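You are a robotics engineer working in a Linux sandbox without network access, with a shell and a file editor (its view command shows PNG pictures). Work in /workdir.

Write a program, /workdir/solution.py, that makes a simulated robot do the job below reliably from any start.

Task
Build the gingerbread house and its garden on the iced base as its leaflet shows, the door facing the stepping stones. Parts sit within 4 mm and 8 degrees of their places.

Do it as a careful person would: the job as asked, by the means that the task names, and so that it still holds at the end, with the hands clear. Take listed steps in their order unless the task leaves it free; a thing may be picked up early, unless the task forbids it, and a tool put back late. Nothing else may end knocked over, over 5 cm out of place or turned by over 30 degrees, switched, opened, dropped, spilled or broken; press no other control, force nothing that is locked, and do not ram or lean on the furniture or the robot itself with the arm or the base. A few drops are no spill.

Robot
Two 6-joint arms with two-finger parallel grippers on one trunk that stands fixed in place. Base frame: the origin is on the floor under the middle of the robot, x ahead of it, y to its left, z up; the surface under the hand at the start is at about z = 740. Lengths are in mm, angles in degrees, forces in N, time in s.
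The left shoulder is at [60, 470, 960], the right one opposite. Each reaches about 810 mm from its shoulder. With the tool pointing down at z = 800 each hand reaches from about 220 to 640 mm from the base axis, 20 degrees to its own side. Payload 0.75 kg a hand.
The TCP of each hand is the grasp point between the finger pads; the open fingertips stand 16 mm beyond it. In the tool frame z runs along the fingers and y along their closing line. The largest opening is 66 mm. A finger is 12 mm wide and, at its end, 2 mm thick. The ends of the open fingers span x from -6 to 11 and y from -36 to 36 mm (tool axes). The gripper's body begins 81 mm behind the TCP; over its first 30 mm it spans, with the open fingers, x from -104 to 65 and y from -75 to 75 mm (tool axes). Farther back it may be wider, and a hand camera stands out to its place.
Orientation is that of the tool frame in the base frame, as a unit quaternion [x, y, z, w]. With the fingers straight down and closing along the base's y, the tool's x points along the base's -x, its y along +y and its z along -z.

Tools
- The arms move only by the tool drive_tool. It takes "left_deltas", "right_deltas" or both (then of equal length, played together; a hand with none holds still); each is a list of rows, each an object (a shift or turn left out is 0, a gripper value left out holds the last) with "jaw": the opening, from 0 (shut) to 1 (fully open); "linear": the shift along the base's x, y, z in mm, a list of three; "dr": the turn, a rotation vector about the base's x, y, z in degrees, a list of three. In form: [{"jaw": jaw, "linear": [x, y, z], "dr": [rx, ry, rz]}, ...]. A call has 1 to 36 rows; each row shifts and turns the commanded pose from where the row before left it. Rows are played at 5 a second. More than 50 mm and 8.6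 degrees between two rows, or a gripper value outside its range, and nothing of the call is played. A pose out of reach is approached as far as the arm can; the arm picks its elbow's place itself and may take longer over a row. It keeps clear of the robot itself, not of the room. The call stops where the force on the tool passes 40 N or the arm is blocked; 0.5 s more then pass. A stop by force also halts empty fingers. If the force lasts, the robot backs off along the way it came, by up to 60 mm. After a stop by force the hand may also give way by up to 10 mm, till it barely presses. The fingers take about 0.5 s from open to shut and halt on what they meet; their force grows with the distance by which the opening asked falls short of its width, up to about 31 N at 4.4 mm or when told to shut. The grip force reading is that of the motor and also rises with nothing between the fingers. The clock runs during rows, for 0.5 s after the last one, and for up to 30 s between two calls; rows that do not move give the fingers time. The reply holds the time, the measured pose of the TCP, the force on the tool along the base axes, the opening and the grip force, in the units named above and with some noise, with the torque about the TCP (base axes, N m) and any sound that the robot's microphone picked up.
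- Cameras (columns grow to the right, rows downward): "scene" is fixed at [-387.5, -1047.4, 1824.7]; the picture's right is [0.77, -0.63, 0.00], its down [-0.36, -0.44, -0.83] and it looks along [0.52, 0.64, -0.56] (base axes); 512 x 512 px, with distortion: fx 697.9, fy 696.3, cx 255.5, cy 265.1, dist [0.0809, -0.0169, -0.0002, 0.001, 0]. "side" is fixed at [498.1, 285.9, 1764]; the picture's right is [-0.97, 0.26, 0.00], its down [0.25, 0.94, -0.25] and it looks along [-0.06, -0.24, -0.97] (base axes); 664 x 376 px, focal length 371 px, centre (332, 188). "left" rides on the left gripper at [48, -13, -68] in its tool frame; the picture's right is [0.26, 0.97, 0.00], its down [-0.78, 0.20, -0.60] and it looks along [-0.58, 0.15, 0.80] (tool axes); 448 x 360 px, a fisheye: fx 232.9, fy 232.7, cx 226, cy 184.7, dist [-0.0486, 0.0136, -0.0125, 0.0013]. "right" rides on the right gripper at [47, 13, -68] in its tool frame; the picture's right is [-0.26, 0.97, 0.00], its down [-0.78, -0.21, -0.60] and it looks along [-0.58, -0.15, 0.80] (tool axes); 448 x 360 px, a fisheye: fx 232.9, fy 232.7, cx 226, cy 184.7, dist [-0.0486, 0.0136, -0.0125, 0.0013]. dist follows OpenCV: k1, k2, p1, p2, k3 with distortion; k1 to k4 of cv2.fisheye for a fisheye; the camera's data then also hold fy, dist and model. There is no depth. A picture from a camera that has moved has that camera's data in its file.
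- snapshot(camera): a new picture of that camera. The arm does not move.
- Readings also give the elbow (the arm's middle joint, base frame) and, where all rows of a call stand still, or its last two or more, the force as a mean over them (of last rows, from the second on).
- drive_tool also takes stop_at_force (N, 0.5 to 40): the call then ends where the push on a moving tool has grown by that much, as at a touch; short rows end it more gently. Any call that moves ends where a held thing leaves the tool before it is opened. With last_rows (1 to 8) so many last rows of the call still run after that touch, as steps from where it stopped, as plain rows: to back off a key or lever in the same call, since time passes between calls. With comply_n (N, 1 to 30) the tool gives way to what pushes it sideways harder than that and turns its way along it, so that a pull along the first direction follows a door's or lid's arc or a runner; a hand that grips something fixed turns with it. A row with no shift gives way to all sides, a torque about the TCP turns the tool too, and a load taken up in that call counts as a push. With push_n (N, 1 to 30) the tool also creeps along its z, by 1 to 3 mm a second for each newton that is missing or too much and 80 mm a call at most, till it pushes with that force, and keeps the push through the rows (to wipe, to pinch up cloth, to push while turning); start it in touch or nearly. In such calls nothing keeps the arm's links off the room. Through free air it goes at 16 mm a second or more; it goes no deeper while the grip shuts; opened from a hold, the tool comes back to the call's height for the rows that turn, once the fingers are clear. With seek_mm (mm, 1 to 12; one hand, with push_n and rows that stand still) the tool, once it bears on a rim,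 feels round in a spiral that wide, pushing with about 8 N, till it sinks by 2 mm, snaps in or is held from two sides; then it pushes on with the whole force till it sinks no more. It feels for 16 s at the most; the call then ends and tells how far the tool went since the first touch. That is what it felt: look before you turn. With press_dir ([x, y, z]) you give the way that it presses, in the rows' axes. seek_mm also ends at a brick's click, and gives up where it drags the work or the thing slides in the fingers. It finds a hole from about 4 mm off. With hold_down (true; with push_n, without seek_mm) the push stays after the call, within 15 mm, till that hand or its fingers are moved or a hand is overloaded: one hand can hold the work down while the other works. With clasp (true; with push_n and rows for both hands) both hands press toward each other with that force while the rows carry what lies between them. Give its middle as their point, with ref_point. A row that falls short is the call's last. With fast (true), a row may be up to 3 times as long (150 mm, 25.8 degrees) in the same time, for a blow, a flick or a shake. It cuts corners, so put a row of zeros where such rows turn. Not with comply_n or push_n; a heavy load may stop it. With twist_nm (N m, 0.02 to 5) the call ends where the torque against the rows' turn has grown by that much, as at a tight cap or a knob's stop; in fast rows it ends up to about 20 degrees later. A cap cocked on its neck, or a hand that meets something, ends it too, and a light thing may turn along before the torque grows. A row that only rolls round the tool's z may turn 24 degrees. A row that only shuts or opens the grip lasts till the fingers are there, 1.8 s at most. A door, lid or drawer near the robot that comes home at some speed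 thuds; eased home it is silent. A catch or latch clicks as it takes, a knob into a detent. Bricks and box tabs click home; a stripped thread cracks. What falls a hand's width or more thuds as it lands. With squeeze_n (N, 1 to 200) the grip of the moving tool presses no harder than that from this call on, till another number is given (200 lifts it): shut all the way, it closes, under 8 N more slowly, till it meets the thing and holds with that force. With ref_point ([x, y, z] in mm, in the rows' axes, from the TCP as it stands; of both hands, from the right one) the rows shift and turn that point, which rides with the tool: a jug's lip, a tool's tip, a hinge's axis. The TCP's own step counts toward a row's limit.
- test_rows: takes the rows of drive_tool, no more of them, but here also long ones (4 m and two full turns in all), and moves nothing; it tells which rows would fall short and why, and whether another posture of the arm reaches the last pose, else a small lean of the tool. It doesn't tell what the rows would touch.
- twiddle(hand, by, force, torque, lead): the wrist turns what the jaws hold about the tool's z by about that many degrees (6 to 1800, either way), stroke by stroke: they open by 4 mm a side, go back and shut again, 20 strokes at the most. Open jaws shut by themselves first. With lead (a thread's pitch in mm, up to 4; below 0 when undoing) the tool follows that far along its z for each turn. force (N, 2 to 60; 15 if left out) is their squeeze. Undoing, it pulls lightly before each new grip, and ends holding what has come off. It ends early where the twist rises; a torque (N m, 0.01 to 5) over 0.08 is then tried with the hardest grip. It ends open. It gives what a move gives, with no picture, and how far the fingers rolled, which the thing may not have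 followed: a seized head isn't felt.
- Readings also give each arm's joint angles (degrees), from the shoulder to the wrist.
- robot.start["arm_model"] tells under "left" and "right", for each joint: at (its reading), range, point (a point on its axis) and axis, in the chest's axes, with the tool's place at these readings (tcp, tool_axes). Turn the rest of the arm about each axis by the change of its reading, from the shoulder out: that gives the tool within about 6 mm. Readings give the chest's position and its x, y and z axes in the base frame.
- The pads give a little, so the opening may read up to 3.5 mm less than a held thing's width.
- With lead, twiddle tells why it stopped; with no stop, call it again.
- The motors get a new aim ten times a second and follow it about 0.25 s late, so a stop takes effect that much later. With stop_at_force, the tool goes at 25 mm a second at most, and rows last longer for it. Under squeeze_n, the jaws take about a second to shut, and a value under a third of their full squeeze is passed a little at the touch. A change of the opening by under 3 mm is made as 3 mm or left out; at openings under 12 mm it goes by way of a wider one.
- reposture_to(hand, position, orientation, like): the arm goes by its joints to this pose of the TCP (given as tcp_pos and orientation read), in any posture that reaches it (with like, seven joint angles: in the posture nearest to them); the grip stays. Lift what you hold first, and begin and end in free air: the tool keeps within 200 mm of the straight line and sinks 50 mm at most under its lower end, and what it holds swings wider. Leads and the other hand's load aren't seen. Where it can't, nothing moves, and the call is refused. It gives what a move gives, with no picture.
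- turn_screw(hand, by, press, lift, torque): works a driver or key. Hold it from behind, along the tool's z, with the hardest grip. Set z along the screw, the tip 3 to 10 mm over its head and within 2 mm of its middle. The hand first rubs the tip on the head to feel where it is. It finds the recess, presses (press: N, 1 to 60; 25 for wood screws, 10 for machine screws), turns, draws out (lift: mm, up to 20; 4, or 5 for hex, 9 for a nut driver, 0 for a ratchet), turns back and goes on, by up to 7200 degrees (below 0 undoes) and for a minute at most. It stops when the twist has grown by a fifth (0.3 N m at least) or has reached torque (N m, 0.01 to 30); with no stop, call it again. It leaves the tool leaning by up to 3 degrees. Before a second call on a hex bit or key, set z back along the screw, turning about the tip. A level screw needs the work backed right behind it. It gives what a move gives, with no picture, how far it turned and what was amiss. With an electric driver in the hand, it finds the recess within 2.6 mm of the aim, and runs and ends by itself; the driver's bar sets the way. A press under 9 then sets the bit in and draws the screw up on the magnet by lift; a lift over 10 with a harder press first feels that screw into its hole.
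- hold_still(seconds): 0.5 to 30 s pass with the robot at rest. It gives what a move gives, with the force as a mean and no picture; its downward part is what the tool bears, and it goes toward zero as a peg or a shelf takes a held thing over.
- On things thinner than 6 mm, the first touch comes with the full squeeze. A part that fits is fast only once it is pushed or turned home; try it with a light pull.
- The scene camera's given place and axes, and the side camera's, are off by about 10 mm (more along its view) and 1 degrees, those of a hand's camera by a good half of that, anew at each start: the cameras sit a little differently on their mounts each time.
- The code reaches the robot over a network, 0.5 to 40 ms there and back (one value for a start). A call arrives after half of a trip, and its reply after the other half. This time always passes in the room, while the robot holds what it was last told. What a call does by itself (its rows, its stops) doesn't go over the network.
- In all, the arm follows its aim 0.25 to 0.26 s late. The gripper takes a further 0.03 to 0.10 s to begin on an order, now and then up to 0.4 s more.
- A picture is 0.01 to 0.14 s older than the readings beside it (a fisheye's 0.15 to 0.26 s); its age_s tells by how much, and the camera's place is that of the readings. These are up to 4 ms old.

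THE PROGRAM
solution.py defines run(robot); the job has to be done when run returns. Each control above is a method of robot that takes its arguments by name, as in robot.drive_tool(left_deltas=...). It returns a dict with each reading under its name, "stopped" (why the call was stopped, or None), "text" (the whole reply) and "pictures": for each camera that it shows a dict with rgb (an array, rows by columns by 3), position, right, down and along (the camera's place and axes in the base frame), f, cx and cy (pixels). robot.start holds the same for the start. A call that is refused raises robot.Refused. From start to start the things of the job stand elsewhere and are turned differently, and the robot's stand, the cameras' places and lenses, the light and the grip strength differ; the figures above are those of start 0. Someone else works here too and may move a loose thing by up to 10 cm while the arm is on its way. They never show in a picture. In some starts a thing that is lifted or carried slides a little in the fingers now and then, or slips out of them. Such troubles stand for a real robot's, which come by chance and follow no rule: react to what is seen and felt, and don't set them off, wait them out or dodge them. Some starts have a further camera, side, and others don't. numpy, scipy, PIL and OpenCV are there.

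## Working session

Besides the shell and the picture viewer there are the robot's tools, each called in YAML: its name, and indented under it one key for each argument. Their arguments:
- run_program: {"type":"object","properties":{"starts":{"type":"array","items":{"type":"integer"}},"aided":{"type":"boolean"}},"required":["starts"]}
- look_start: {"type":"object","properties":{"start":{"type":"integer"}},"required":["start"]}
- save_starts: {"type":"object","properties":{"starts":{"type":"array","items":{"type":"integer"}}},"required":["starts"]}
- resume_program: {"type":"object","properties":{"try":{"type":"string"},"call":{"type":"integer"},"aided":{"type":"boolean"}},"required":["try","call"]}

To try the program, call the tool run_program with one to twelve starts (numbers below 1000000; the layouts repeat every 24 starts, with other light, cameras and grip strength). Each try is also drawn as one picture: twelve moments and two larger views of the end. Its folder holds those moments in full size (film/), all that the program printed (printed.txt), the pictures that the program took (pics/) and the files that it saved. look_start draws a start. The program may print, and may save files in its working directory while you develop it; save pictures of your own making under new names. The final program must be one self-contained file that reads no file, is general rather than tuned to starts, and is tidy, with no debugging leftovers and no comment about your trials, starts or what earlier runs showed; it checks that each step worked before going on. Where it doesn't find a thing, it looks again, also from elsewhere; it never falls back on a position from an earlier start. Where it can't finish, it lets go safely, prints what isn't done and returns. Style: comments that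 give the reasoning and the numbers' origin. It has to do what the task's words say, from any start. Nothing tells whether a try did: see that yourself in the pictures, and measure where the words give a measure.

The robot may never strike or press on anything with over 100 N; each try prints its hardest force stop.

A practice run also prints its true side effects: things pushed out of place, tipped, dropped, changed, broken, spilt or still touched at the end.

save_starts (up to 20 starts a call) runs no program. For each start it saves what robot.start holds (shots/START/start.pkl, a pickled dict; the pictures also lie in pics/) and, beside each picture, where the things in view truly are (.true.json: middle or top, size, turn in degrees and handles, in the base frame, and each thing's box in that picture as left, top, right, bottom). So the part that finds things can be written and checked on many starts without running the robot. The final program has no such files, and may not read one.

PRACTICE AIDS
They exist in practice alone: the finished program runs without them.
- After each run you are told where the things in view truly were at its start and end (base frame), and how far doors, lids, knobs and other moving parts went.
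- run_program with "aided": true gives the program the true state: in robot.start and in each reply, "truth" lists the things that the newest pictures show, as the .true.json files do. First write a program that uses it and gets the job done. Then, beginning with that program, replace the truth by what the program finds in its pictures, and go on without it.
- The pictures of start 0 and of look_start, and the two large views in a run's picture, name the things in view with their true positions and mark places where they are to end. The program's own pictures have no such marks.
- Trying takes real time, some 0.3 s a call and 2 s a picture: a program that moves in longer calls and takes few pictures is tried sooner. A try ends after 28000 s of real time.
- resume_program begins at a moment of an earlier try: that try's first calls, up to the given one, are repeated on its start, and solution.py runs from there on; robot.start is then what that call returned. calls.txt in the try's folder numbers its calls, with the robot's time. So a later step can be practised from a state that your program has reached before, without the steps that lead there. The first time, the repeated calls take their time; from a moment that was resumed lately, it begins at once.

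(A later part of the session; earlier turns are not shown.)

```bash
cd /workdir; cat src/a_maths.py src/b_kin.py src/c_shapes.py
```

```text
"""Build the gingerbread house and its garden on the iced base, in the leaflet's order.

Units are mm, degrees and N. A pose is a 4x4 matrix; most helpers take whole stacks of them.
"""
import contextlib
import heapq
import itertools

import cv2
import numpy as np
from scipy.optimize import least_squares
from scipy.spatial.transform import Rotation

TABLE = 740.0   # height of the table top, from the task
X, Y, Z = np.eye(3)


class Trouble(Exception):
    """A step did not work out; the caller looks again and tries anew."""


# ---------------------------------------------------------------------------------------------
# Poses
# ---------------------------------------------------------------------------------------------

def shift(x=0.0, y=0.0, z=0.0):
    x, y, z = np.broadcast_arrays(x, y, z)
    pose = np.tile(np.eye(4), x.shape + (1, 1))
    pose[..., :3, 3] = np.stack([x, y, z], -1)
    return pose


def turn(axis, angle):
    """Rotation about axis 0, 1 or 2 (x, y or z)."""
    angle = np.radians(angle)
    pose = np.tile(np.eye(4), np.shape(angle) + (1, 1))
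    i, j = (axis + 1) % 3, (axis + 2) % 3
    pose[..., i, i] = pose[..., j, j] = np.cos(angle)
    pose[..., j, i] = np.sin(angle)
    pose[..., i, j] = -np.sin(angle)
    return pose


def flat(x, y, yaw, z=TABLE):
    return shift(x, y, z) @ turn(2, yaw)


def inverse(pose):
    out = np.array(pose)
    out[..., :3, :3] = np.swapaxes(pose[..., :3, :3], -1, -2)
    out[..., :3, 3] = -np.einsum('...ij,...j->...i', out[..., :3, :3], pose[..., :3, 3])
    return out


def apply(pose, points):
    """Points (n, 3) carried by one pose or by each pose of a stack; a single point works too."""
    points = np.asarray(points, float)
    if points.ndim == 1:
        return pose[..., :3, :3] @ points + pose[..., :3, 3]
    return points @ np.swapaxes(pose[..., :3, :3], -1, -2) + pose[..., None, :3, 3]


def nudge(step):
    """The pose for a shift step[:3] and a rotation vector step[3:]."""
    pose = shift(*step[:3])
    pose[:3, :3] = cv2.Rodrigues(np.radians(np.array(step[3:], float)))[0]
    return pose


def difference(a, b):
    """Shift and rotation vector, in the outer frame's axes, that lead from pose a to pose b."""
    rotation = Rotation.from_matrix(b[:3, :3] @ a[:3, :3].T).as_rotvec(degrees=True)
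    return np.r_[b[:3, 3] - a[:3, 3], rotation]


def moved(pose, step):
    """The pose shifted by step[:3] and turned about its own origin by step[3:] (outer axes)."""
    out = np.array(pose)
    out[..., :3, 3] += step[:3]
    if len(step) > 3:
        out[..., :3, :3] = nudge(step)[:3, :3] @ pose[..., :3, :3]
    return out


def raised(pose, height):
    return moved(pose, height * Z)


def norm(v):
    return np.linalg.norm(v, axis=-1)


def unit(v):
    return v / np.maximum(norm(v), 1e-9)[..., None]


def angle_between(a, b):
    return np.degrees(np.arccos(np.clip((unit(a) * unit(b)).sum(-1), -1, 1)))


def heading(v):
    return np.degrees(np.arctan2(v[..., 1], v[..., 0]))


def yaw_of(pose):
    return heading(pose[..., :3, 0])


def wrap(angle):
    return (angle + 180.0) % 360.0 - 180.0


def grid(*axes):
    """All combinations of the axes' values, as one flat array per axis."""
    return [a.ravel() for a in np.meshgrid(*axes, indexing='ij')]


def span(low, high, step):
    return np.arange(low, high + step / 2, step)


def aim(bearing, tilt=0.0, roll=0.0):
    """Tool orientation: fingers `tilt` off straight down, pointing out along `bearing`."""
    return turn(2, bearing) @ turn(1, 180.0 - np.asarray(tilt)) @ turn(2, roll)


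# ---------------------------------------------------------------------------------------------
# Kinematics (link lengths and joint ranges as robot.start["arm_model"] gives them)
# ---------------------------------------------------------------------------------------------

UPPER_ARM = np.array([59.55, 0.0, 300.0])
FOREARM, HAND = 300.0, 199.74
# The ranges less what a reading can be off the true angle. The wrist stays bent by 7 degrees or
# more: straight, it is singular and the two rolls would whirl.
JOINT_LOW = np.array([-100.0, -75.0, 14.0, -150.0, 7.0, -168.0])
JOINT_HIGH = np.array([170.0, 69.4, 170.0, 150.0, 120.0, 168.0])


class Chain:
    """One arm's joints: waist, shoulder, elbow, forearm roll, wrist bend, tool roll."""

    def __init__(self, name):
        self.sign = 1.0 if name == 'right' else -1.0
        self.shoulder = np.array([60.0, -470.0 * self.sign, 960.0])

    def links(self, q):
        """The frame after each joint, and last the tool's."""
        q = np.moveaxis(np.asarray(q, float), -1, 0)
        frames = [shift(*self.shoulder) @ turn(2, self.sign * q[0])]
        for step in (turn(1, q[1]), shift(*UPPER_ARM) @ turn(1, q[2]),
                     shift(z=FOREARM) @ turn(2, self.sign * q[3]), turn(1, q[4]),
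                     turn(2, self.sign * q[5]), shift(z=HAND)):
            frames.append(frames[-1] @ step)
        return frames

    def forward(self, q):
        return self.links(q)[-1]

    def jacobian(self, q, point=None):
        """Shift (mm) of a point on the tool and turn (degrees), per degree of each joint."""
        frames = self.links(q)
        point = frames[-1][:3, 3] if point is None else point
        axes = np.array([f[:3, k] * (self.sign if k == 2 else 1.0)
                         for f, k in zip(frames, (2, 1, 1, 2, 1, 2))])
        levers = point - np.array([f[:3, 3] for f in frames[:6]])
        return np.vstack([np.radians(np.cross(axes, levers)).T, axes.T])

    def solve(self, pose):
        """Joint angles (elbow up) for tool poses; beyond reach the elbow comes out straight."""
        wrist = pose[..., :3, 3] - HAND * pose[..., :3, 2] - self.shoulder
        upper, far = norm(UPPER_ARM), norm(wrist)
        crank = np.degrees(np.arctan2(UPPER_ARM[0], UPPER_ARM[2]))

        def corner(a, b, opposite):
            cosine = (a * a + b * b - opposite * opposite) / (2 * a * b)
            return np.degrees(np.arccos(np.clip(cosine, -1, 1)))

        waist = heading(wrist)
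        shoulder = angle_between(wrist, Z) - corner(upper, far, FOREARM) - crank
        elbow = 180.0 - corner(upper, FOREARM, far) + crank
        rest = inverse(turn(2, waist) @ turn(1, shoulder + elbow)) @ pose
        return np.stack([self.sign * waist, shoulder, elbow, self.sign * heading(rest[..., :3, 2]),
                         angle_between(rest[..., :3, 2], Z),
                         self.sign * np.degrees(np.arctan2(rest[..., 2, 1], -rest[..., 2, 0]))], -1)

    def lifted(self, pose, height):
        """A pose that much higher, and drawn in toward the shoulder as far as reach demands."""
        inward = unit((self.shoulder - pose[:3, 3]) * [1, 1, 0])
        tries = np.array([moved(pose, height * Z + d * inward) for d in (0, 15, 30, 60, 100)])
        q = self.solve(tries[np.argmax(self.slack(tries) > 0)])
        return self.forward(np.clip(q, JOINT_LOW, JOINT_HIGH))

    def slack(self, pose):
        """Degrees left to the nearest joint limit; below 0 the pose is out of reach."""
        q = self.solve(pose)
        return np.minimum(q - JOINT_LOW - [0, 0, 6, 0, 0, 0], JOINT_HIGH - q).min(-1)


# ---------------------------------------------------------------------------------------------
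# The kit's shapes, measured on close-up pictures of its parts
# ---------------------------------------------------------------------------------------------

class Solid:
    """An outline in x and z, either `thick` along y or else spun about z; its origin is `at`."""
    CELL, RIM = 0.5, 60.0   # the distance map's cell size and how far it extends past the outline

    def __init__(self, half, thick=None, at=(0, 0, 0)):
        half = np.array(half, float)
        self.half, self.thick, self.at = half, thick, np.array(at, float)
        self.outline = np.vstack([half, [p * [-1, 1] for p in half[::-1] if p[0] > 0]])
        self.low, high = self.outline.min(0) - self.RIM, self.outline.max(0) + self.RIM
        inside = np.zeros(np.ceil((high - self.low) / self.CELL).astype(int)[::-1], np.uint8)
        corners = np.round((self.outline - self.low) / self.CELL * 16).astype(np.int32)
        cv2.fillPoly(inside, [corners], 1, shift=4)
        outward, inward = (cv2.distanceTransform(m, cv2.DIST_L2, 5) for m in (1 - inside, inside))
        self.map = (outward - np.maximum(inward - 1, 0)) * self.CELL
        width, bottom, top = half[:, 0].max(), half[:, 1].min(), half[:, 1].max()
        self.centre = self.at + (bottom + top) / 2 * Z
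        self.size = np.array([width, thick / 2 if thick else width, (top - bottom) / 2])

    def planar(self, x, z):
        """Distance from the outline, negative inside; never more than about RIM."""
        rows, columns = self.map.shape
        i = np.clip((z - self.low[1]) / self.CELL + 0.5, 0, rows - 1).astype(np.intp)
        j = np.clip((x - self.low[0]) / self.CELL + 0.5, 0, columns - 1).astype(np.intp)
        return self.map[i, j]

    def distance(self, p):
        p = p - self.at
        if self.thick is None:
            return self.planar(np.hypot(p[..., 0], p[..., 1]), p[..., 2])
        a, b = self.planar(p[..., 0], p[..., 2]), np.abs(p[..., 1]) - self.thick / 2
        return np.hypot(np.maximum(a, 0), np.maximum(b, 0)) + np.minimum(np.maximum(a, b), 0)


def box(x, y, z, at=(0, 0, 0)):
    return Solid([(x / 2, 0), (x / 2, z)], y, at)


# Each kind is a list of solids in one frame: z up, the origin in the middle of its underside
# (a lollipop's in its ball, the candy stick's halfway along).
BALL, BALL_RADIUS = 51.5, 11.5   # a lollipop's ball: height of its middle over the stick's end
KNOB = -6 * X
SOLIDS = {
    'wall': [Solid([(54, 0), (54, 60), (45.6, 60), (44.1, 57), (44.1, 32), (35.9, 32), (35.9, 57),
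                    (34.4, 60)], 7)],
    'window gable': [Solid([(36.4, 0), (37.9, 3), (37.9, 23.3), (46.1, 23.3), (46.1, 3), (47.6, 0),
                            (55.5, 0), (55.5, 20), (59.5, 34), (66.7, 42), (62.8, 45.8),
                            (56, 42.6), (0, 90)], 7)],
    'footed tree': [Solid([(15, 0), (15, 9), (26, 9), (15.5, 31), (20.3, 31), (11, 49.5),
                           (15, 49.5), (8.5, 66), (3.6, 53), (3.6, 38)], 6)],
    'pointed tree': [Solid([(3.6, 29.5), (3.6, 3), (5.1, 0), (26, 0), (15.5, 22), (20.3, 22),
                            (11, 40.5), (15, 40.5), (0, 74)], 6)],
    'fence': [Solid([(25, 0), (25, 32), (19.35, 38), (13.7, 32), (13.7, 21), (5.65, 21),
                     (5.65, 32), (0, 38)], 6)],
    # A roof's plate, the pad under it that fits between the gables, and the meringue on top.
    'roof': [box(73, 120, 5.5, 3 * Z), box(50, 69, 3),
             Solid([(9.4, 8), (9.6, 20), (6.6, 25.3), (0, 31)], at=KNOB)],
    'candy stick': [Solid([(4.5, -55), (4.5, 55)])],
    'lollipop': [Solid([(1.2, -BALL), (2.3, 1.5 - BALL)] + [
        (BALL_RADIUS * np.sin(a), -BALL_RADIUS * np.cos(a)) for a in np.linspace(0.2, np.pi, 16)])],
    'stem': [Solid([(3.6, 0), (3.6, 9), (8.6, 9), (9.3, 14), (6.3, 33), (3.8, 33), (3.8, 40),
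                    (2.3, 42.6)])],
    'cap': [Solid([(14.5, 0), (13.6, 5), (9, 13)])],
    'base': [box(268, 200, 2), box(256, 188, 18)],
    'rack': [box(277, 198, 16)],
    'block': [box(80, 190, 20)],
    'leaflet': [Solid([(125, 0), (0, 270)], 420)],   # an A3 card that leans back on its stand
}
SOLIDS['door gable'] = [Solid([(0, 39), (6.3, 37.3), (10.8, 32.8), (12.5, 26.5), (12.5, 0)]
                              + [tuple(p) for p in SOLIDS['window gable'][0].half], 7)]
PLATES = ('wall', 'window gable', 'door gable', 'footed tree', 'pointed tree', 'fence')
HOLDERS = ('base', 'rack', 'block')

# The base: x toward the trees, -y toward the fences. Slots (x, y, size in x and y) and holes
# (x, y, radius) are 9 mm deep and leave a part 0.6 mm of play to each side.
BASE_TOP, SLOT_DEPTH = 18.0, 9.0
SLOTS = [(-77, 28, 8.2, 109.3), (7, 28, 8.2, 109.3), (90, 57, 31.3, 7.2), (90, -18, 31.3, 7.2),
         (-95, -81, 51.3, 7.2), (30, -81, 51.3, 7.2), (92, -81, 51.3, 7.2)]
HOLES = [(-85, -52, 2.8), (2, -52, 2.8), (43, -47, 4.4)]
STONES = [(-35, -30, 6.1), (-39, -46, 6.1), (-32, -62, 6.1), (-35, -80, 6.1)]
SUNK = BASE_TOP - SLOT_DEPTH
PITCH = 40.2   # of the gables' slopes
# A roof lies on the slopes with its eave in the gables' hooks, scallops hanging down.
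ROOF_SEAT = shift(56, 0, BASE_TOP + 42.6) @ turn(1, PITCH) @ shift(-36.5, 0, -3)

# The leaflet, picture by picture: what goes where on the base. The order within a picture is free.
LEAFLET = [
    [('wall', flat(x, 28, 90, SUNK)) for x in (-77, 7)],
    [('window gable', flat(-35, 68, 0, BASE_TOP)), ('door gable', flat(-35, -12, 0, BASE_TOP))],
    [('roof', flat(-35, 28, yaw, 0) @ ROOF_SEAT) for yaw in (0, 180)],
    [('candy stick', shift(-35, 28, BASE_TOP + 97) @ turn(0, 90))],
    [('footed tree', flat(90, y, 0, SUNK)) for y in (57, -18)],
    [('pointed tree', flat(90, y, 90, BASE_TOP)) for y in (57, -18)],
    [('stem', shift(43, -47, SUNK))] + [('lollipop', shift(x, -52, SUNK + BALL)) for x in (-85, 2)],
    [('cap', shift(43, -47, SUNK + 33))],
    [('fence', flat(x, -81, 0, SUNK)) for x in (-95, 30, 92)],
]
PARTS = sum(LEAFLET, [])

# The ways in which a loose part lies on a level top, as its pose over that top.
RESTS = {kind: [shift(z=SOLIDS[kind][0].thick / 2) @ turn(0, 90)] for kind in PLATES}
RESTS.update({'roof': [shift()], 'candy stick': [shift(z=4.5) @ turn(0, 90)],
              'lollipop': [shift(z=BALL_RADIUS) @ turn(0, 79.4)],
              'stem': [shift(), shift(z=9.2) @ turn(0, 99) @ shift(z=-14)],
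              'cap': [shift(), shift(z=13) @ turn(0, 180)]})


class Thing:
    """Something on the table or in a hand."""

    def __init__(self, kind, pose):
        self.kind, self.pose = kind, pose
        self.seat = None   # once built in: its pose on the base
        solids = SOLIDS[kind]
        low = np.min([solid.centre - solid.size for solid in solids], axis=0)
        high = np.max([solid.centre + solid.size for solid in solids], axis=0)
        self.middle, self.size = (low + high) / 2, (high - low) / 2

    @property
    def centre(self):
        return apply(self.pose, self.middle)

    def distance(self, points, within=55.0):
        """From the surface, negative inside; past `within` the bounding box stands in for it."""
        local = (points - self.pose[:3, 3]) @ self.pose[:3, :3]
        out = norm(np.maximum(np.abs(local - self.middle) - self.size, 0))
        near = out < within
        out[near] = np.min([solid.distance(local[near]) for solid in SOLIDS[self.kind]], axis=0)
        return out


# ---------------------------------------------------------------------------------------------
# The hand as a cloud of balls (x, y, z, radius in the tool frame)
# ---------------------------------------------------------------------------------------------

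TIP_X, TIP_Z, TIP_HALF = 3.3, 15.5, 5.4   # middle and half width of a fingertip's edge


def finger_balls():
    """A finger is a wedge that widens by 0.3 and thickens by 0.36 mm for each mm from its tip."""
    balls = []
    for depth in (1, 3, 6, 10, 14, 19, 25, 32, 40, 50, 60, 72, 85):
        grown = min(depth, 68)
        radius, half = 1 + 0.14 * grown, TIP_HALF + 0.3 * grown
        for x in np.linspace(radius - half, half - radius, 4):
            balls.append((TIP_X - 0.03 * grown + x, 0.08 * grown + radius, TIP_Z - depth, radius))
    return np.array(balls)


FINGER = finger_balls()
BODY = np.array([(0, y, -97, 21) for y in span(-57, 57, 19)]                     # rail
                + [(0, 0, z, 34) for z in (-125, -160, -195)]                    # motor, wrist
                + [(-45, 0, -122, 20), (-80, -6, -116, 26), (-80, 6, -116, 26)]  # housing
                + [(50, y, -73, 14) for y in (-13, 13)] + [(35, 0, -95, 16)])    # camera


HAND_BALLS = np.vstack([FINGER, FINGER * [1, -1, 1, 1], BODY])
OPEN = 66.0   # the largest opening


def hand_balls(gap):
    """The balls at one opening, or at each of many."""
    sides = np.repeat([0.5, -0.5, 0], [len(FINGER), len(FINGER), len(BODY)])
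    return HAND_BALLS + np.multiply.outer(gap, np.outer(sides, [0, 1, 0, 0]))


def carried(pose, balls):
    points = apply(pose, balls[..., :3])
    return np.concatenate([points, np.broadcast_to(balls[..., 3:], points.shape[:-1] + (1,))], -1)


def part_balls(solid):
    """Balls along a solid's rim, or along its axis if it is round."""
    if solid.thick is None:
        heights = np.linspace(solid.half[0, 1], solid.half[-1, 1], 14)[1:-1]
        return np.c_[0 * heights, 0 * heights, heights, np.interp(heights, *solid.half.T[::-1])]
    points, normals = along(np.vstack([solid.outline, solid.outline[:1]]), 14)
    radius = min(solid.size)
    if solid.size[2] == radius:   # a slab that lies flat
        x, y = grid(*(np.linspace(radius - s, s - radius, 6) for s in solid.size[:2]))
        return np.c_[x, y, 0 * x + radius, 0 * x + radius]
    return np.insert(points - radius * normals, [1, 2], [0, radius], axis=1)


def along(corners, step):
    """Points along an open, anticlockwise 2D polyline, each with its outward normal."""
    points, normals = [], []
    for a, b in zip(corners[:-1], corners[1:]):
        count = max(1, round(norm(b - a) / step))
        points += [a + (b - a) * (k + 0.5) / count for k in range(count)]
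        normals += [unit(b - a)[::-1] * [1, -1]] * count
    return np.array(points), np.array(normals)


FOREARM_BALLS = np.array([(0, 0, z, 38.0) for z in span(0, 300, 37.5)])
PART_BALLS = {kind: np.vstack([part_balls(solid) + [*solid.at, 0] for solid in solids])
              for kind, solids in SOLIDS.items()}
```

```bash
cd /workdir; cat src/d_edges.py src/e_vision.py
```

```text
# ---------------------------------------------------------------------------------------------
# The edges by which each kind shows in a picture
# ---------------------------------------------------------------------------------------------
# An edge sample is a row of ten numbers: a point, two unit vectors and a bevel. On a solid the
# vectors are the normals of the faces that meet there, and the sample shows where the camera sees
# just one of them. With PAINTED for its bevel it lies on a face: the vectors are that face's
# normal and the way out of the coloured patch.
PAINTED = -1.0


def samples(points, first, second, bevel=0.0):
    points, first, second = (a.reshape(-1, 3) for a in np.broadcast_arrays(points, first, second))
    return np.c_[points, first, second, np.full(len(points), bevel)]


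def placed(pose, edges):
    first, second = (edges[:, k:k + 3] @ pose[:3, :3].T for k in (3, 6))
    return np.c_[apply(pose, edges[:, :3]), first, second, edges[:, 9]]


def solid_edges(solid, step=3.5, bevel=0.0):
    if solid.thick:
        loop = np.vstack([solid.outline, solid.outline[:1]])
        points, normals = (np.insert(a, 1, 0, axis=1) for a in along(loop, step))
        corners, sides = np.insert(solid.outline, 1, 0, axis=1), along(loop, 1e6)[1]
        sides = np.insert(sides, 1, 0, axis=1)
        return np.vstack([row for side in (Y, -Y) for row in (
            samples(points + side * solid.thick / 2, normals, side, bevel),
            samples(corners + side * solid.thick / 5, sides, np.roll(sides, 1, axis=0)))])

    def spun(flat_points, offset=0.0):
        return apply(turn(2, span(0, 345, 15) + offset), np.insert(flat_points, 1, 0, axis=1))

    points, normals = along(solid.half, step)
    sides = np.vstack([[0, -1], along(solid.half, 1e6)[1], [0, 1]])
    rims = solid.half[:, 0] > 2
    return np.vstack([samples(spun(points), spun(normals, -7.5), spun(normals, 7.5)),
                      samples(*(spun(a[rims]) for a in (solid.half, sides[:-1], sides[1:])))])


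def opening_edges(corners, height, step):
    """The rim of a slot, hole or stone in a level face whose colour lies outside it."""
    points, normals = along(np.vstack([corners, corners[:1]]), step)
    return samples(np.insert(points, 2, height, axis=1), Z, -np.insert(normals, 2, 0, axis=1), PAINTED)


def slot_edges(x, y, length, width, height):
    corners = np.array([(1, -1), (1, 1), (-1, 1), (-1, -1)]) * [length / 2, width / 2] + [x, y]
    return opening_edges(corners, height, 4.0 if max(length, width) < 60 else 7.0)


def hole_edges(x, y, radius, height):
    corners = apply(turn(2, span(0, 324, 36)), X * radius / np.cos(np.radians(18)))[:, :2]
    return opening_edges(corners + [x, y], height, 1e6)


def top_edges(solid, step):
    edges = solid_edges(solid, step)
    return edges[edges[:, 2] > solid.half[:, 1].max() - 0.1]


def roof_edges():
    """The plate, the meringue, and four rows of six arcs of icing that bulge toward the eave."""
    plate, _, knob = SOLIDS['roof']
    row, arc, phase = grid(span(-27.8, 20.2, 16), 18.33 * span(-2.5, 2.5, 1),
                           (-0.35, -0.12, 0.12, 0.35))
    points = np.c_[row + 9.6 * np.cos(np.pi * phase), arc + 18.33 * phase, 0 * row + 8.8]
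    out = unit(np.c_[0 * row + 18.33, 9.6 * np.pi * np.sin(np.pi * phase), 0 * row])
    icing = np.vstack([samples(points + 1.3 * side * out, Z, side * out, PAINTED)
                       for side in (1, -1)] + [placed(shift(*KNOB), solid_edges(knob, 4.4))])
    return {'ginger': placed(shift(*plate.at), solid_edges(plate, 7, 0.6)),
            'sugar': icing[knob.distance(icing[:, :3] + 0.5 * icing[:, 3:6]) > -0.2]}


def lollipop_edges():
    edges = solid_edges(SOLIDS['lollipop'][0])
    on_ball = edges[:, 2] > 1 - BALL_RADIUS
    return {'orange': edges[on_ball], 'sugar': edges[~on_ball]}


def on_both_faces(points, out, relief):
    points, out = (np.insert(a, 1, 0, axis=1) for a in (points, out))
    return np.vstack([samples(points + relief * side, side, out, PAINTED) for side in (Y, -Y)])


def dot_edges(height=62.0, radius=5.5, relief=3.7):
    """The round sweet on a gable, whose colour tells the two gables apart."""
    out = apply(turn(2, span(0, 345, 15)), X)[:, :2]
    return on_both_faces(radius * out + [0, height], out, relief)


def icing_edges(lines, half=1.0, relief=3.5):
    """Lines of icing, 2 mm wide, on a wall or gable; each stands for its mirror image too."""
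    points, out = (np.vstack(a) for a in zip(*(along(np.array(line, float), 7) for line in lines)))
    points, out = (np.vstack([a, (a * [-1, 1])[points[:, 0] > 0]]) for a in (points, out))
    return np.vstack([on_both_faces(points + half * side * out, side * out, relief)
                      for side in (1, -1)])


def window(x, z, half):
    """The bars of a window, each in two halves; those left of the part's middle are left out."""
    rows = [[(x + k * half, z + j * half) for k in (-1, 0, 1) if x + k * half >= 0]
            for j in (-1, 0, 1)]
    return rows + list(zip(*rows))


def leaflet_edges():
    """The card's foot and the lower half of its two sides."""
    face, slant = unit(np.array([-270.0, 0, 125])), unit(np.array([125.0, 0, 270]))
    sides = [samples(span(5, 150, 10)[:, None] * slant - 125 * X + 210 * out, face, out, PAINTED)
             for out in (Y, -Y)]
    return np.vstack([samples(span(-200, 200, 20)[:, None] * Y - 125 * X + Z, face, -slant, PAINTED),
                      *sides])


RACK_TOP, RACK_SLOTS = 16.0, span(-123, 123, 41)
EDGES = {kind: {colour: solid_edges(SOLIDS[kind][0], step, 0.6)} for kind, colour, step in (
    ('wall', 'ginger', 5), ('window gable', 'ginger', 5),
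    ('footed tree', 'green', 3.5), ('pointed tree', 'green', 3.5), ('fence', 'cocoa', 3.5),
    ('stem', 'cream', 2.5), ('cap', 'red', 2.5))}
EAVES = [(35, 53.9), (0, 82.9)]
EDGES['door gable'] = {
    'ginger': np.array([edge for edge in EDGES['window gable']['ginger'] if norm(edge[:3]) > 14]),
    'red': dot_edges(),
    'sugar': icing_edges([EAVES, [(16, 3), (16, 28), (13.6, 37.4), (7.8, 43.5), (0, 46)]])}
EDGES['window gable'].update(green=dot_edges(), sugar=icing_edges([EAVES] + window(0, 28, 12)))
EDGES['wall']['sugar'] = icing_edges(window(16, 35, 9))
EDGES['leaflet'] = {'sugar': leaflet_edges()}
EDGES['lollipop'] = lollipop_edges()
EDGES['roof'] = roof_edges()
EDGES['candy stick'] = {'red': np.vstack([   # bands of 10 mm, red and white by turns
    solid_edges(Solid([(4.5, z - 5), (4.5, z + 5)])) for z in span(-50, 50, 20)])}
EDGES['base'] = {'white': np.vstack([top_edges(SOLIDS['base'][1], 12)]
                                    + [slot_edges(*slot, BASE_TOP) for slot in SLOTS]
                                    + [hole_edges(*hole, BASE_TOP) for hole in HOLES + STONES])}
EDGES['rack'] = {'wood': np.vstack([top_edges(SOLIDS['rack'][0], 14)] + [
    slot_edges(x, 0, 8.2, 186, RACK_TOP) for x in RACK_SLOTS])}
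# The block is nearly of the table's colour; its holes and the sweets on it make it stand out.
EDGES['block'] = {
    'wood': np.vstack([solid_edges(SOLIDS['block'][0], 9)] + [
        hole_edges(-18, y, radius, 20) for y, radius in ((69, 2.8), (23, 2.8), (-23, 4.4))]),
    'red': np.vstack([placed(shift(27.5, 0, 24.5) @ turn(0, 90), EDGES['candy stick']['red']),
                      placed(shift(-18, -68, 20), EDGES['cap']['red'])])}


# ---------------------------------------------------------------------------------------------
# Pictures
# ---------------------------------------------------------------------------------------------

# A colour is a list of limits (a, b, l, c): each asks that a ln(R/G) + b ln(G/B) + l ln(G/level)
# + c be positive, and is met in full at 0.5. `level` is the green of the table in that picture.
COLOURS = {
    'white': [(0, -1.3, 1.3, 0.2)],
    'sugar': [(-3, -3, 1, 1.0)],
    'wood': [(-3, -3, 0.6, 1.7), (0, 6, 0, -0.6), (5, 0, 0, 0.3), (0, 0, 1.5, 1.5)],
    'ginger': [(9, -5, 0, -1.1), (7, 0, 0, -1.8), (-2, 2, 0, 1.0)],
    'green': [(-4, 1, 0, -0.7)],
    'cocoa': [(7, -4.5, -1, -0.75), (0, 0, -2, -0.3), (6, 0, 0, -0.5)],
    'orange': [(4, 2.5, 1.2, -2.9), (-2, 3, 0, 0.3)],
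    'red': [(3, -3, 0, -0.75)],
    'cream': [(-5, -2, 0.3, 1.25), (0, 10, 0, -0.35), (8, 0, 0, 0.8), (0, 0, 2, 1.6)],
}


class View:
    """One picture of a hand camera, with the camera's pose (x right, y down, z along)."""
    FIELD = 57.0   # degrees off the axis at which the fisheye's round picture ends

    def __init__(self, picture, pose, hands):
        self.rgb, self.pose, self.hands = np.float32(picture['rgb']), pose, hands
        self.focal = np.array([picture['f'], picture['fy']])
        self.middle = np.array([picture['cx'], picture['cy']])
        self.lens = [*picture['dist'][3::-1], 1.0]
        self.balance = np.ones(3, np.float32)
        self.maps = {}

    @property
    def eye(self):
        return self.pose[:3, 3]

    def project(self, points):
        local = (points - self.eye) @ self.pose[:3, :3]
        sideways = norm(local[..., :2]) + 1e-9
        angle = np.minimum(np.arctan2(sideways, local[..., 2]), 1.3)
        scale = angle * np.polyval(self.lens, angle ** 2) / sideways
        return local[..., :2] * scale[..., None] * self.focal + self.middle

    def frames(self, points):
        """Which points fall within the picture, a few pixels from its border."""
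        pixels = self.project(points)
        return ((angle_between(points - self.eye, self.pose[:3, 2]) < self.FIELD)
                & (pixels > 4).all(-1) & (pixels < np.array(self.rgb.shape[1::-1]) - 5).all(-1))

    def shows(self, points, things=()):
        return self.frames(points) & in_sight(self.eye, points, self.hands, things)

    def tints(self):
        """ln(R/G), ln(G/B) and ln(G/level) for each pixel; the 6 keeps dark grain quiet."""
        logs = np.log(cv2.GaussianBlur(self.rgb, (0, 0), 0.6) * self.balance + 6)
        red, green, blue = np.moveaxis(logs, -1, 0)
        wooden = (green - blue > 0.25) & (red - green > 0.15) & (red - green < 0.5)
        level = np.percentile(green[wooden], 60) if wooden.mean() > 0.01 else np.log(110)
        return np.dstack([red - green, green - blue, green - level])

    def likeness(self, colour):
        """How much each pixel looks like that colour, from 0 to 1."""
        if 'tints' not in self.maps:
            self.maps['tints'] = self.tints()
        if colour not in self.maps:
            limits = np.float32(COLOURS[colour])
            worst = (self.maps['tints'] @ limits[:, :3].T + limits[:, 3]).min(-1)
            self.maps[colour] = np.clip(worst + 0.5, 0, 1)
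        return self.maps[colour]

    def slope(self, colour, blur):
        """The gradient of the blurred likeness, scaled to 1 across a clean edge."""
        smooth = cv2.GaussianBlur(self.likeness(colour), (0, 0), blur)
        return cv2.merge([cv2.Sobel(smooth, -1, k, 1 - k, ksize=1, scale=1.25 * np.hypot(blur, 1))
                          for k in (1, 0)])


def in_sight(eye, points, balls, things):
    """Which points the eye sees past the balls (the arms) and the things."""
    reach = norm(eye - points)
    way = (eye - points) / reach[:, None]
    centres = balls[:, :3] - eye
    depth = np.clip(-way @ centres.T, 0, reach[:, None])
    miss = (centres ** 2).sum(1) + depth * (depth + 2 * way @ centres.T)
    free = (miss > (balls[:, 3] + 1) ** 2).all(1)
    steps = np.r_[span(1.5, 30, 1.5), span(34, 150, 4)]   # finer than the thinnest plate
    for thing in things:
        nearest = np.clip(((thing.centre - points) * way).sum(1), 0, reach)[:, None] * way + points
        rays = np.flatnonzero(free & (norm(nearest - thing.centre) < norm(thing.size)))
        if len(rays):
            marched = points[rays, None] + way[rays, None] * steps[:, None]
            free[rays] = (thing.distance(marched, 0.5) > -0.3).all(1)
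    return free


def sample(image, pixels):
    pixels = np.float32(pixels)
    return cv2.remap(image, pixels[..., 0], pixels[..., 1], cv2.INTER_LINEAR,
                     borderMode=cv2.BORDER_REPLICATE)


def showing(edges, eye):
    """The edge samples that face an eye: their points, the ways out across them, their courses."""
    points, first, second, bevel = np.split(edges, (3, 6, 9), axis=1)
    sight = unit(eye - points)
    a, b = (first * sight).sum(1, keepdims=True), (second * sight).sum(1, keepdims=True)
    out = unit(np.sign(a) * (a * second - b * first))
    keep = np.where(bevel == PAINTED, a > 0.3, a * b < 0)[:, 0]
    cut = np.minimum(*((normal * out).sum(1, keepdims=True) for normal in (first, second)))
    points = points - np.maximum(bevel, 0) * cut * out
    return points[keep], out[keep], unit(np.cross(out, sight))[keep]


class Trace:
    """Where one colour's edges of a thing should lie in one view, and how they move with it."""

    def __init__(self, view, colour, thing, pivot, others):
        self.view, self.colour = view, colour
        eye = apply(inverse(thing.pose), view.eye)
        points, out, course = showing(EDGES[thing.kind][colour], eye)
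        points = apply(thing.pose, points)
        out, course = out @ thing.pose[:3, :3].T, course @ thing.pose[:3, :3].T
        seen = view.shows(points + 0.8 * out, [thing, *others])
        points, out, course = points[seen], out[seen], course[seen]
        self.points, self.pixels = points, view.project(points)
        self.course = unit(view.project(points + 0.1 * course) - self.pixels)
        self.out = self.course[:, ::-1] * [1, -1]
        self.out *= np.sign(((view.project(points + 0.1 * out) - self.pixels) * self.out).sum(1)
                            )[:, None]
        axes = pivot[:3, :3].T[:, None]
        levers = np.radians(np.cross(axes, points - pivot[:3, 3]))
        moves = np.concatenate([axes + 0 * points, levers])
        self.motion = (view.project(points + 0.1 * moves) - self.pixels) / 0.1   # (6, n, 2)

    def agreement(self, steps, slope):
        """For each small step of the thing, the colour's summed fall across the edges."""
        pixels = self.pixels + np.tensordot(steps, self.motion, 1)
        return -(sample(slope, pixels) * np.float32(self.out)).sum((1, 2))

    def offsets(self, reach):
        """Pixels outward to the likeliest edge on each sample's normal, and how sure each is."""
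        ticks = span(-reach - 2, reach + 2, 0.5)
        line = self.pixels[:, None] + ticks[:, None] * self.out[:, None]
        rgb = sum(sample(self.view.rgb, line + k * self.course[:, None]) for k in (-1, 0, 1)) / 3
        like = sample(self.view.likeness(self.colour), line)
        contrast = norm(rgb[:, 3:] - rgb[:, :-3])   # over 1.5 px, about the lens's blur
        contrast = (contrast[:, 1:] + contrast[:, :-1])[:, 2:-2] / 2
        inner, outer = like[:, :-8] / 2 + like[:, 1:-7] / 2, like[:, 8:] / 2 + like[:, 7:-1] / 2
        # The colour should end here; a mere change of shade within it counts for less.
        fitting = np.clip(0.25 * inner + 1.5 * (inner - outer), 0, 1)
        best = np.clip((np.sqrt(contrast) * fitting).argmax(1), 1, contrast.shape[1] - 2)
        rows = np.arange(len(best))
        for _ in range(2):   # the colours choose the edge, the contrast's peak places it
            best = np.clip(best - 1 + np.argmax([contrast[rows, best + k] for k in (-1, 0, 1)], 0),
                           1, contrast.shape[1] - 2)
        before, peak, after = (contrast[rows, best + k] for k in (-1, 0, 1))
        fraction = 0.5 * (before - after) / np.minimum(before - 2 * peak + after, -1e-6)
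        sure = fitting[rows, best] * np.clip(peak / 20 - 0.25, 0, 1) * (np.abs(fraction) <= 0.5)
        return ticks[4:-4][best] + 0.5 * np.clip(fraction, -0.5, 0.5), sure


class Fit:
    """A thing's pose, fitted to pictures from a guess.

    `spread` tells how far off the guess may be, as six deviations along and about the axes of
    `pivot`. The result has `pose`, `count` (edge samples in sight), `match` (the share of them
    that lie on a fitting edge) and `information` (what the pictures tell of the six values).
    """

    def __init__(self, kind, guess, views, spread, others=(), pivot=None):
        self.thing, self.guess, self.views, self.others = Thing(kind, guess), guess, views, others
        self.pivot = guess if pivot is None else pivot
        self.spread, self.step = np.array(spread, float), np.zeros(6)
        self.count, self.match, self.information = 0, 0.0, np.zeros((6, 6))
        self.search()
        for reach in (3.0, 2.0, 1.5):
            self.refine(reach)
        self.thing.pose = self.pose

    @property
    def pose(self):
        return self.pivot @ nudge(self.step) @ inverse(self.pivot) @ self.guess

    @property
    def doubt(self):
        return np.sqrt(np.diag(np.linalg.inv(self.information + np.diag(self.spread ** -2))))

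    def traces(self):
        self.thing.pose = self.pose
        pivot = self.pivot @ shift(*self.step[:3])
        traces = [Trace(view, colour, self.thing, pivot, self.others)
                  for view in self.views for colour in EDGES[self.thing.kind]]
        return [trace for trace in traces if len(trace.pixels)]

    def search(self):
        """Try many steps, then ever closer ones around the best, on ever sharper pictures."""
        random = np.random.default_rng(0)
        for blur, shares in ((3.0, (1.0, 0.45, 0.25)), (1.2, (0.2, 0.1, 0.05))):
            traces, best = self.traces(), np.zeros((1, 6))
            count = sum(len(trace.pixels) for trace in traces)
            if not count:
                return
            slopes = [trace.view.slope(trace.colour, blur) for trace in traces]
            for share in shares:
                size = 1200 if share == 1 else 300
                steps = np.vstack([best, best[random.integers(len(best), size=size)]
                                   + random.normal(size=(size, 6)) * self.spread * share])
                score = sum(t.agreement(steps, slope) for t, slope in zip(traces, slopes)) / count
                score -= 0.003 * (((self.step + steps) / self.spread) ** 2).sum(1)
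                best = steps[np.argsort(-score)[:12]]
            self.step = self.step + best[0]

    def refine(self, reach):
        traces = self.traces()
        self.count, self.match = sum(len(trace.pixels) for trace in traces), 0.0
        if self.count < 8:
            return
        offsets, sure = np.hstack([trace.offsets(reach) for trace in traces])
        rates = np.hstack([(trace.motion * trace.out).sum(-1) for trace in traces]).T
        prior, change = np.diag(self.spread ** -2), np.zeros(6)
        for _ in range(6):
            # Errors of neighbouring samples go together, so each counts as if good to 0.6 px.
            weights = sure / (1 + ((offsets - rates @ change) / (0.35 * reach)) ** 2) / 0.6 ** 2
            self.information = rates.T @ (rates * weights[:, None])
            change = np.linalg.solve(self.information + prior,
                                     rates.T @ (weights * offsets) - prior @ self.step)
        self.step = self.step + change
        self.match = np.mean(np.minimum(2 * sure, 1) * (np.abs(offsets - rates @ change) < 1.0))


def mosaic(views, colours, ground, others=()):
    """The likeness to each colour at a level grid of points, from the views that show it best."""
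    coarse = ground[::4, ::4]
    total, maps = 1e-12, np.zeros((len(colours), *ground.shape[:2]), np.float32)
    for view in views:
        # Near and steep views show the most, and smear upright things the least.
        weight = ((view.eye[2] - coarse[..., 2]) * 250 / norm(coarse - view.eye) ** 2) ** 8
        weight *= view.shows(coarse.reshape(-1, 3), others).reshape(weight.shape)
        weight, pixels = (cv2.warpAffine(np.float32(a), np.eye(2, 3) * 4, ground.shape[1::-1],
                                         borderMode=cv2.BORDER_REPLICATE)
                          for a in (weight, view.project(coarse)))
        total = total + weight
        maps += weight * [sample(view.likeness(colour), pixels) for colour in colours]
    return maps / total


def sweep(kind, rest, views, others=(), count=3, allowed=None):
    """Likely poses, best first, for a thing that lies as in pose `rest`, anywhere on the table.

    The views are laid onto the level of its edges and matched with those edges at every yaw.
    `allowed` tells for a grid of points where the thing's middle may be.
    """
    thing = Thing(kind, rest)
    size, rest = norm(thing.size), moved(rest, thing.centre * [-1, -1, 0])
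    cell = 3.0 if size > 90 else 2.0 if size > 60 else 1.6
    marks, is_round = {}, SOLIDS[kind][0].thick is None and abs(rest[2, 2]) > 0.99
    for colour, edges in EDGES[kind].items():
        if is_round:   # of its rims only the widest stands out from above
            edges = edges[norm(edges[:, :2]) > 0.8 * thing.size[0]]
        points, out, _ = showing(edges, apply(inverse(rest), rest[:3, 3] + [30, 20, 3000]))
        if len(points):
            marks[colour] = apply(rest, points), out @ rest[:3, :3].T
    level = np.median(np.vstack([points for points, _ in marks.values()])[:, 2])
    ground = np.stack(np.broadcast_arrays(span(150, 850, cell), span(-560, 540, cell)[:, None],
                                          level), -1)
    maps = [cv2.GaussianBlur(image, (0, 0), 0.8) for image in mosaic(views, marks, ground, others)]
    half = int(size / cell) + 6
    best, best_yaw = np.zeros(ground.shape[:2], np.float32), np.zeros(ground.shape[:2])
    for yaw in [0] if is_round else np.linspace(0, 360, int(2.6 * size / cell), endpoint=False):
        score = 0.0
        for image, (points, out) in zip(maps, marks.values()):
            stencil = np.zeros((2 * half + 1,) * 2, np.float32)
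            for cells, weight in ((-1, 1.0), (1, -0.5), (3, -0.5)):
                spots = np.int32(np.round(apply(turn(2, yaw), points / cell + cells * out))) + half
                np.add.at(stencil, (spots[:, 1], spots[:, 0]), weight / len(spots) / len(marks))
            score = score + cv2.filter2D(image, -1, stencil)
        best_yaw[score > best], best = yaw, np.maximum(best, score)
    if allowed:
        best *= allowed(ground)
    poses = []
    while len(poses) < count and best.max() > 0.04:
        row, column = np.unravel_index(best.argmax(), best.shape)
        poses.append(flat(*ground[row, column, :2], best_yaw[row, column], 0) @ rest)
        cv2.circle(best, (int(column), int(row)), int(min(size / 2, 30) / cell) + 2, 0, -1)
    return poses


def agreements(kind, poses, views, blur):
    """For poses that are turned much alike: how many edge samples the views bear out."""
    scores, middle = np.zeros(len(poses)), poses[len(poses) // 2]
    for view in views:
        for colour, edges in EDGES[kind].items():
            points, out, _ = showing(edges, apply(inverse(middle), view.eye))
            spots = apply(poses, points)
            seen = view.frames(spots)
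            if seen.any():
                pixels = view.project(spots)
                out = unit(view.project(apply(poses, points + 0.1 * out)) - pixels)
                scores -= (seen * (sample(view.slope(colour, blur), pixels) * out).sum(-1)).sum(1)
    return scores
```

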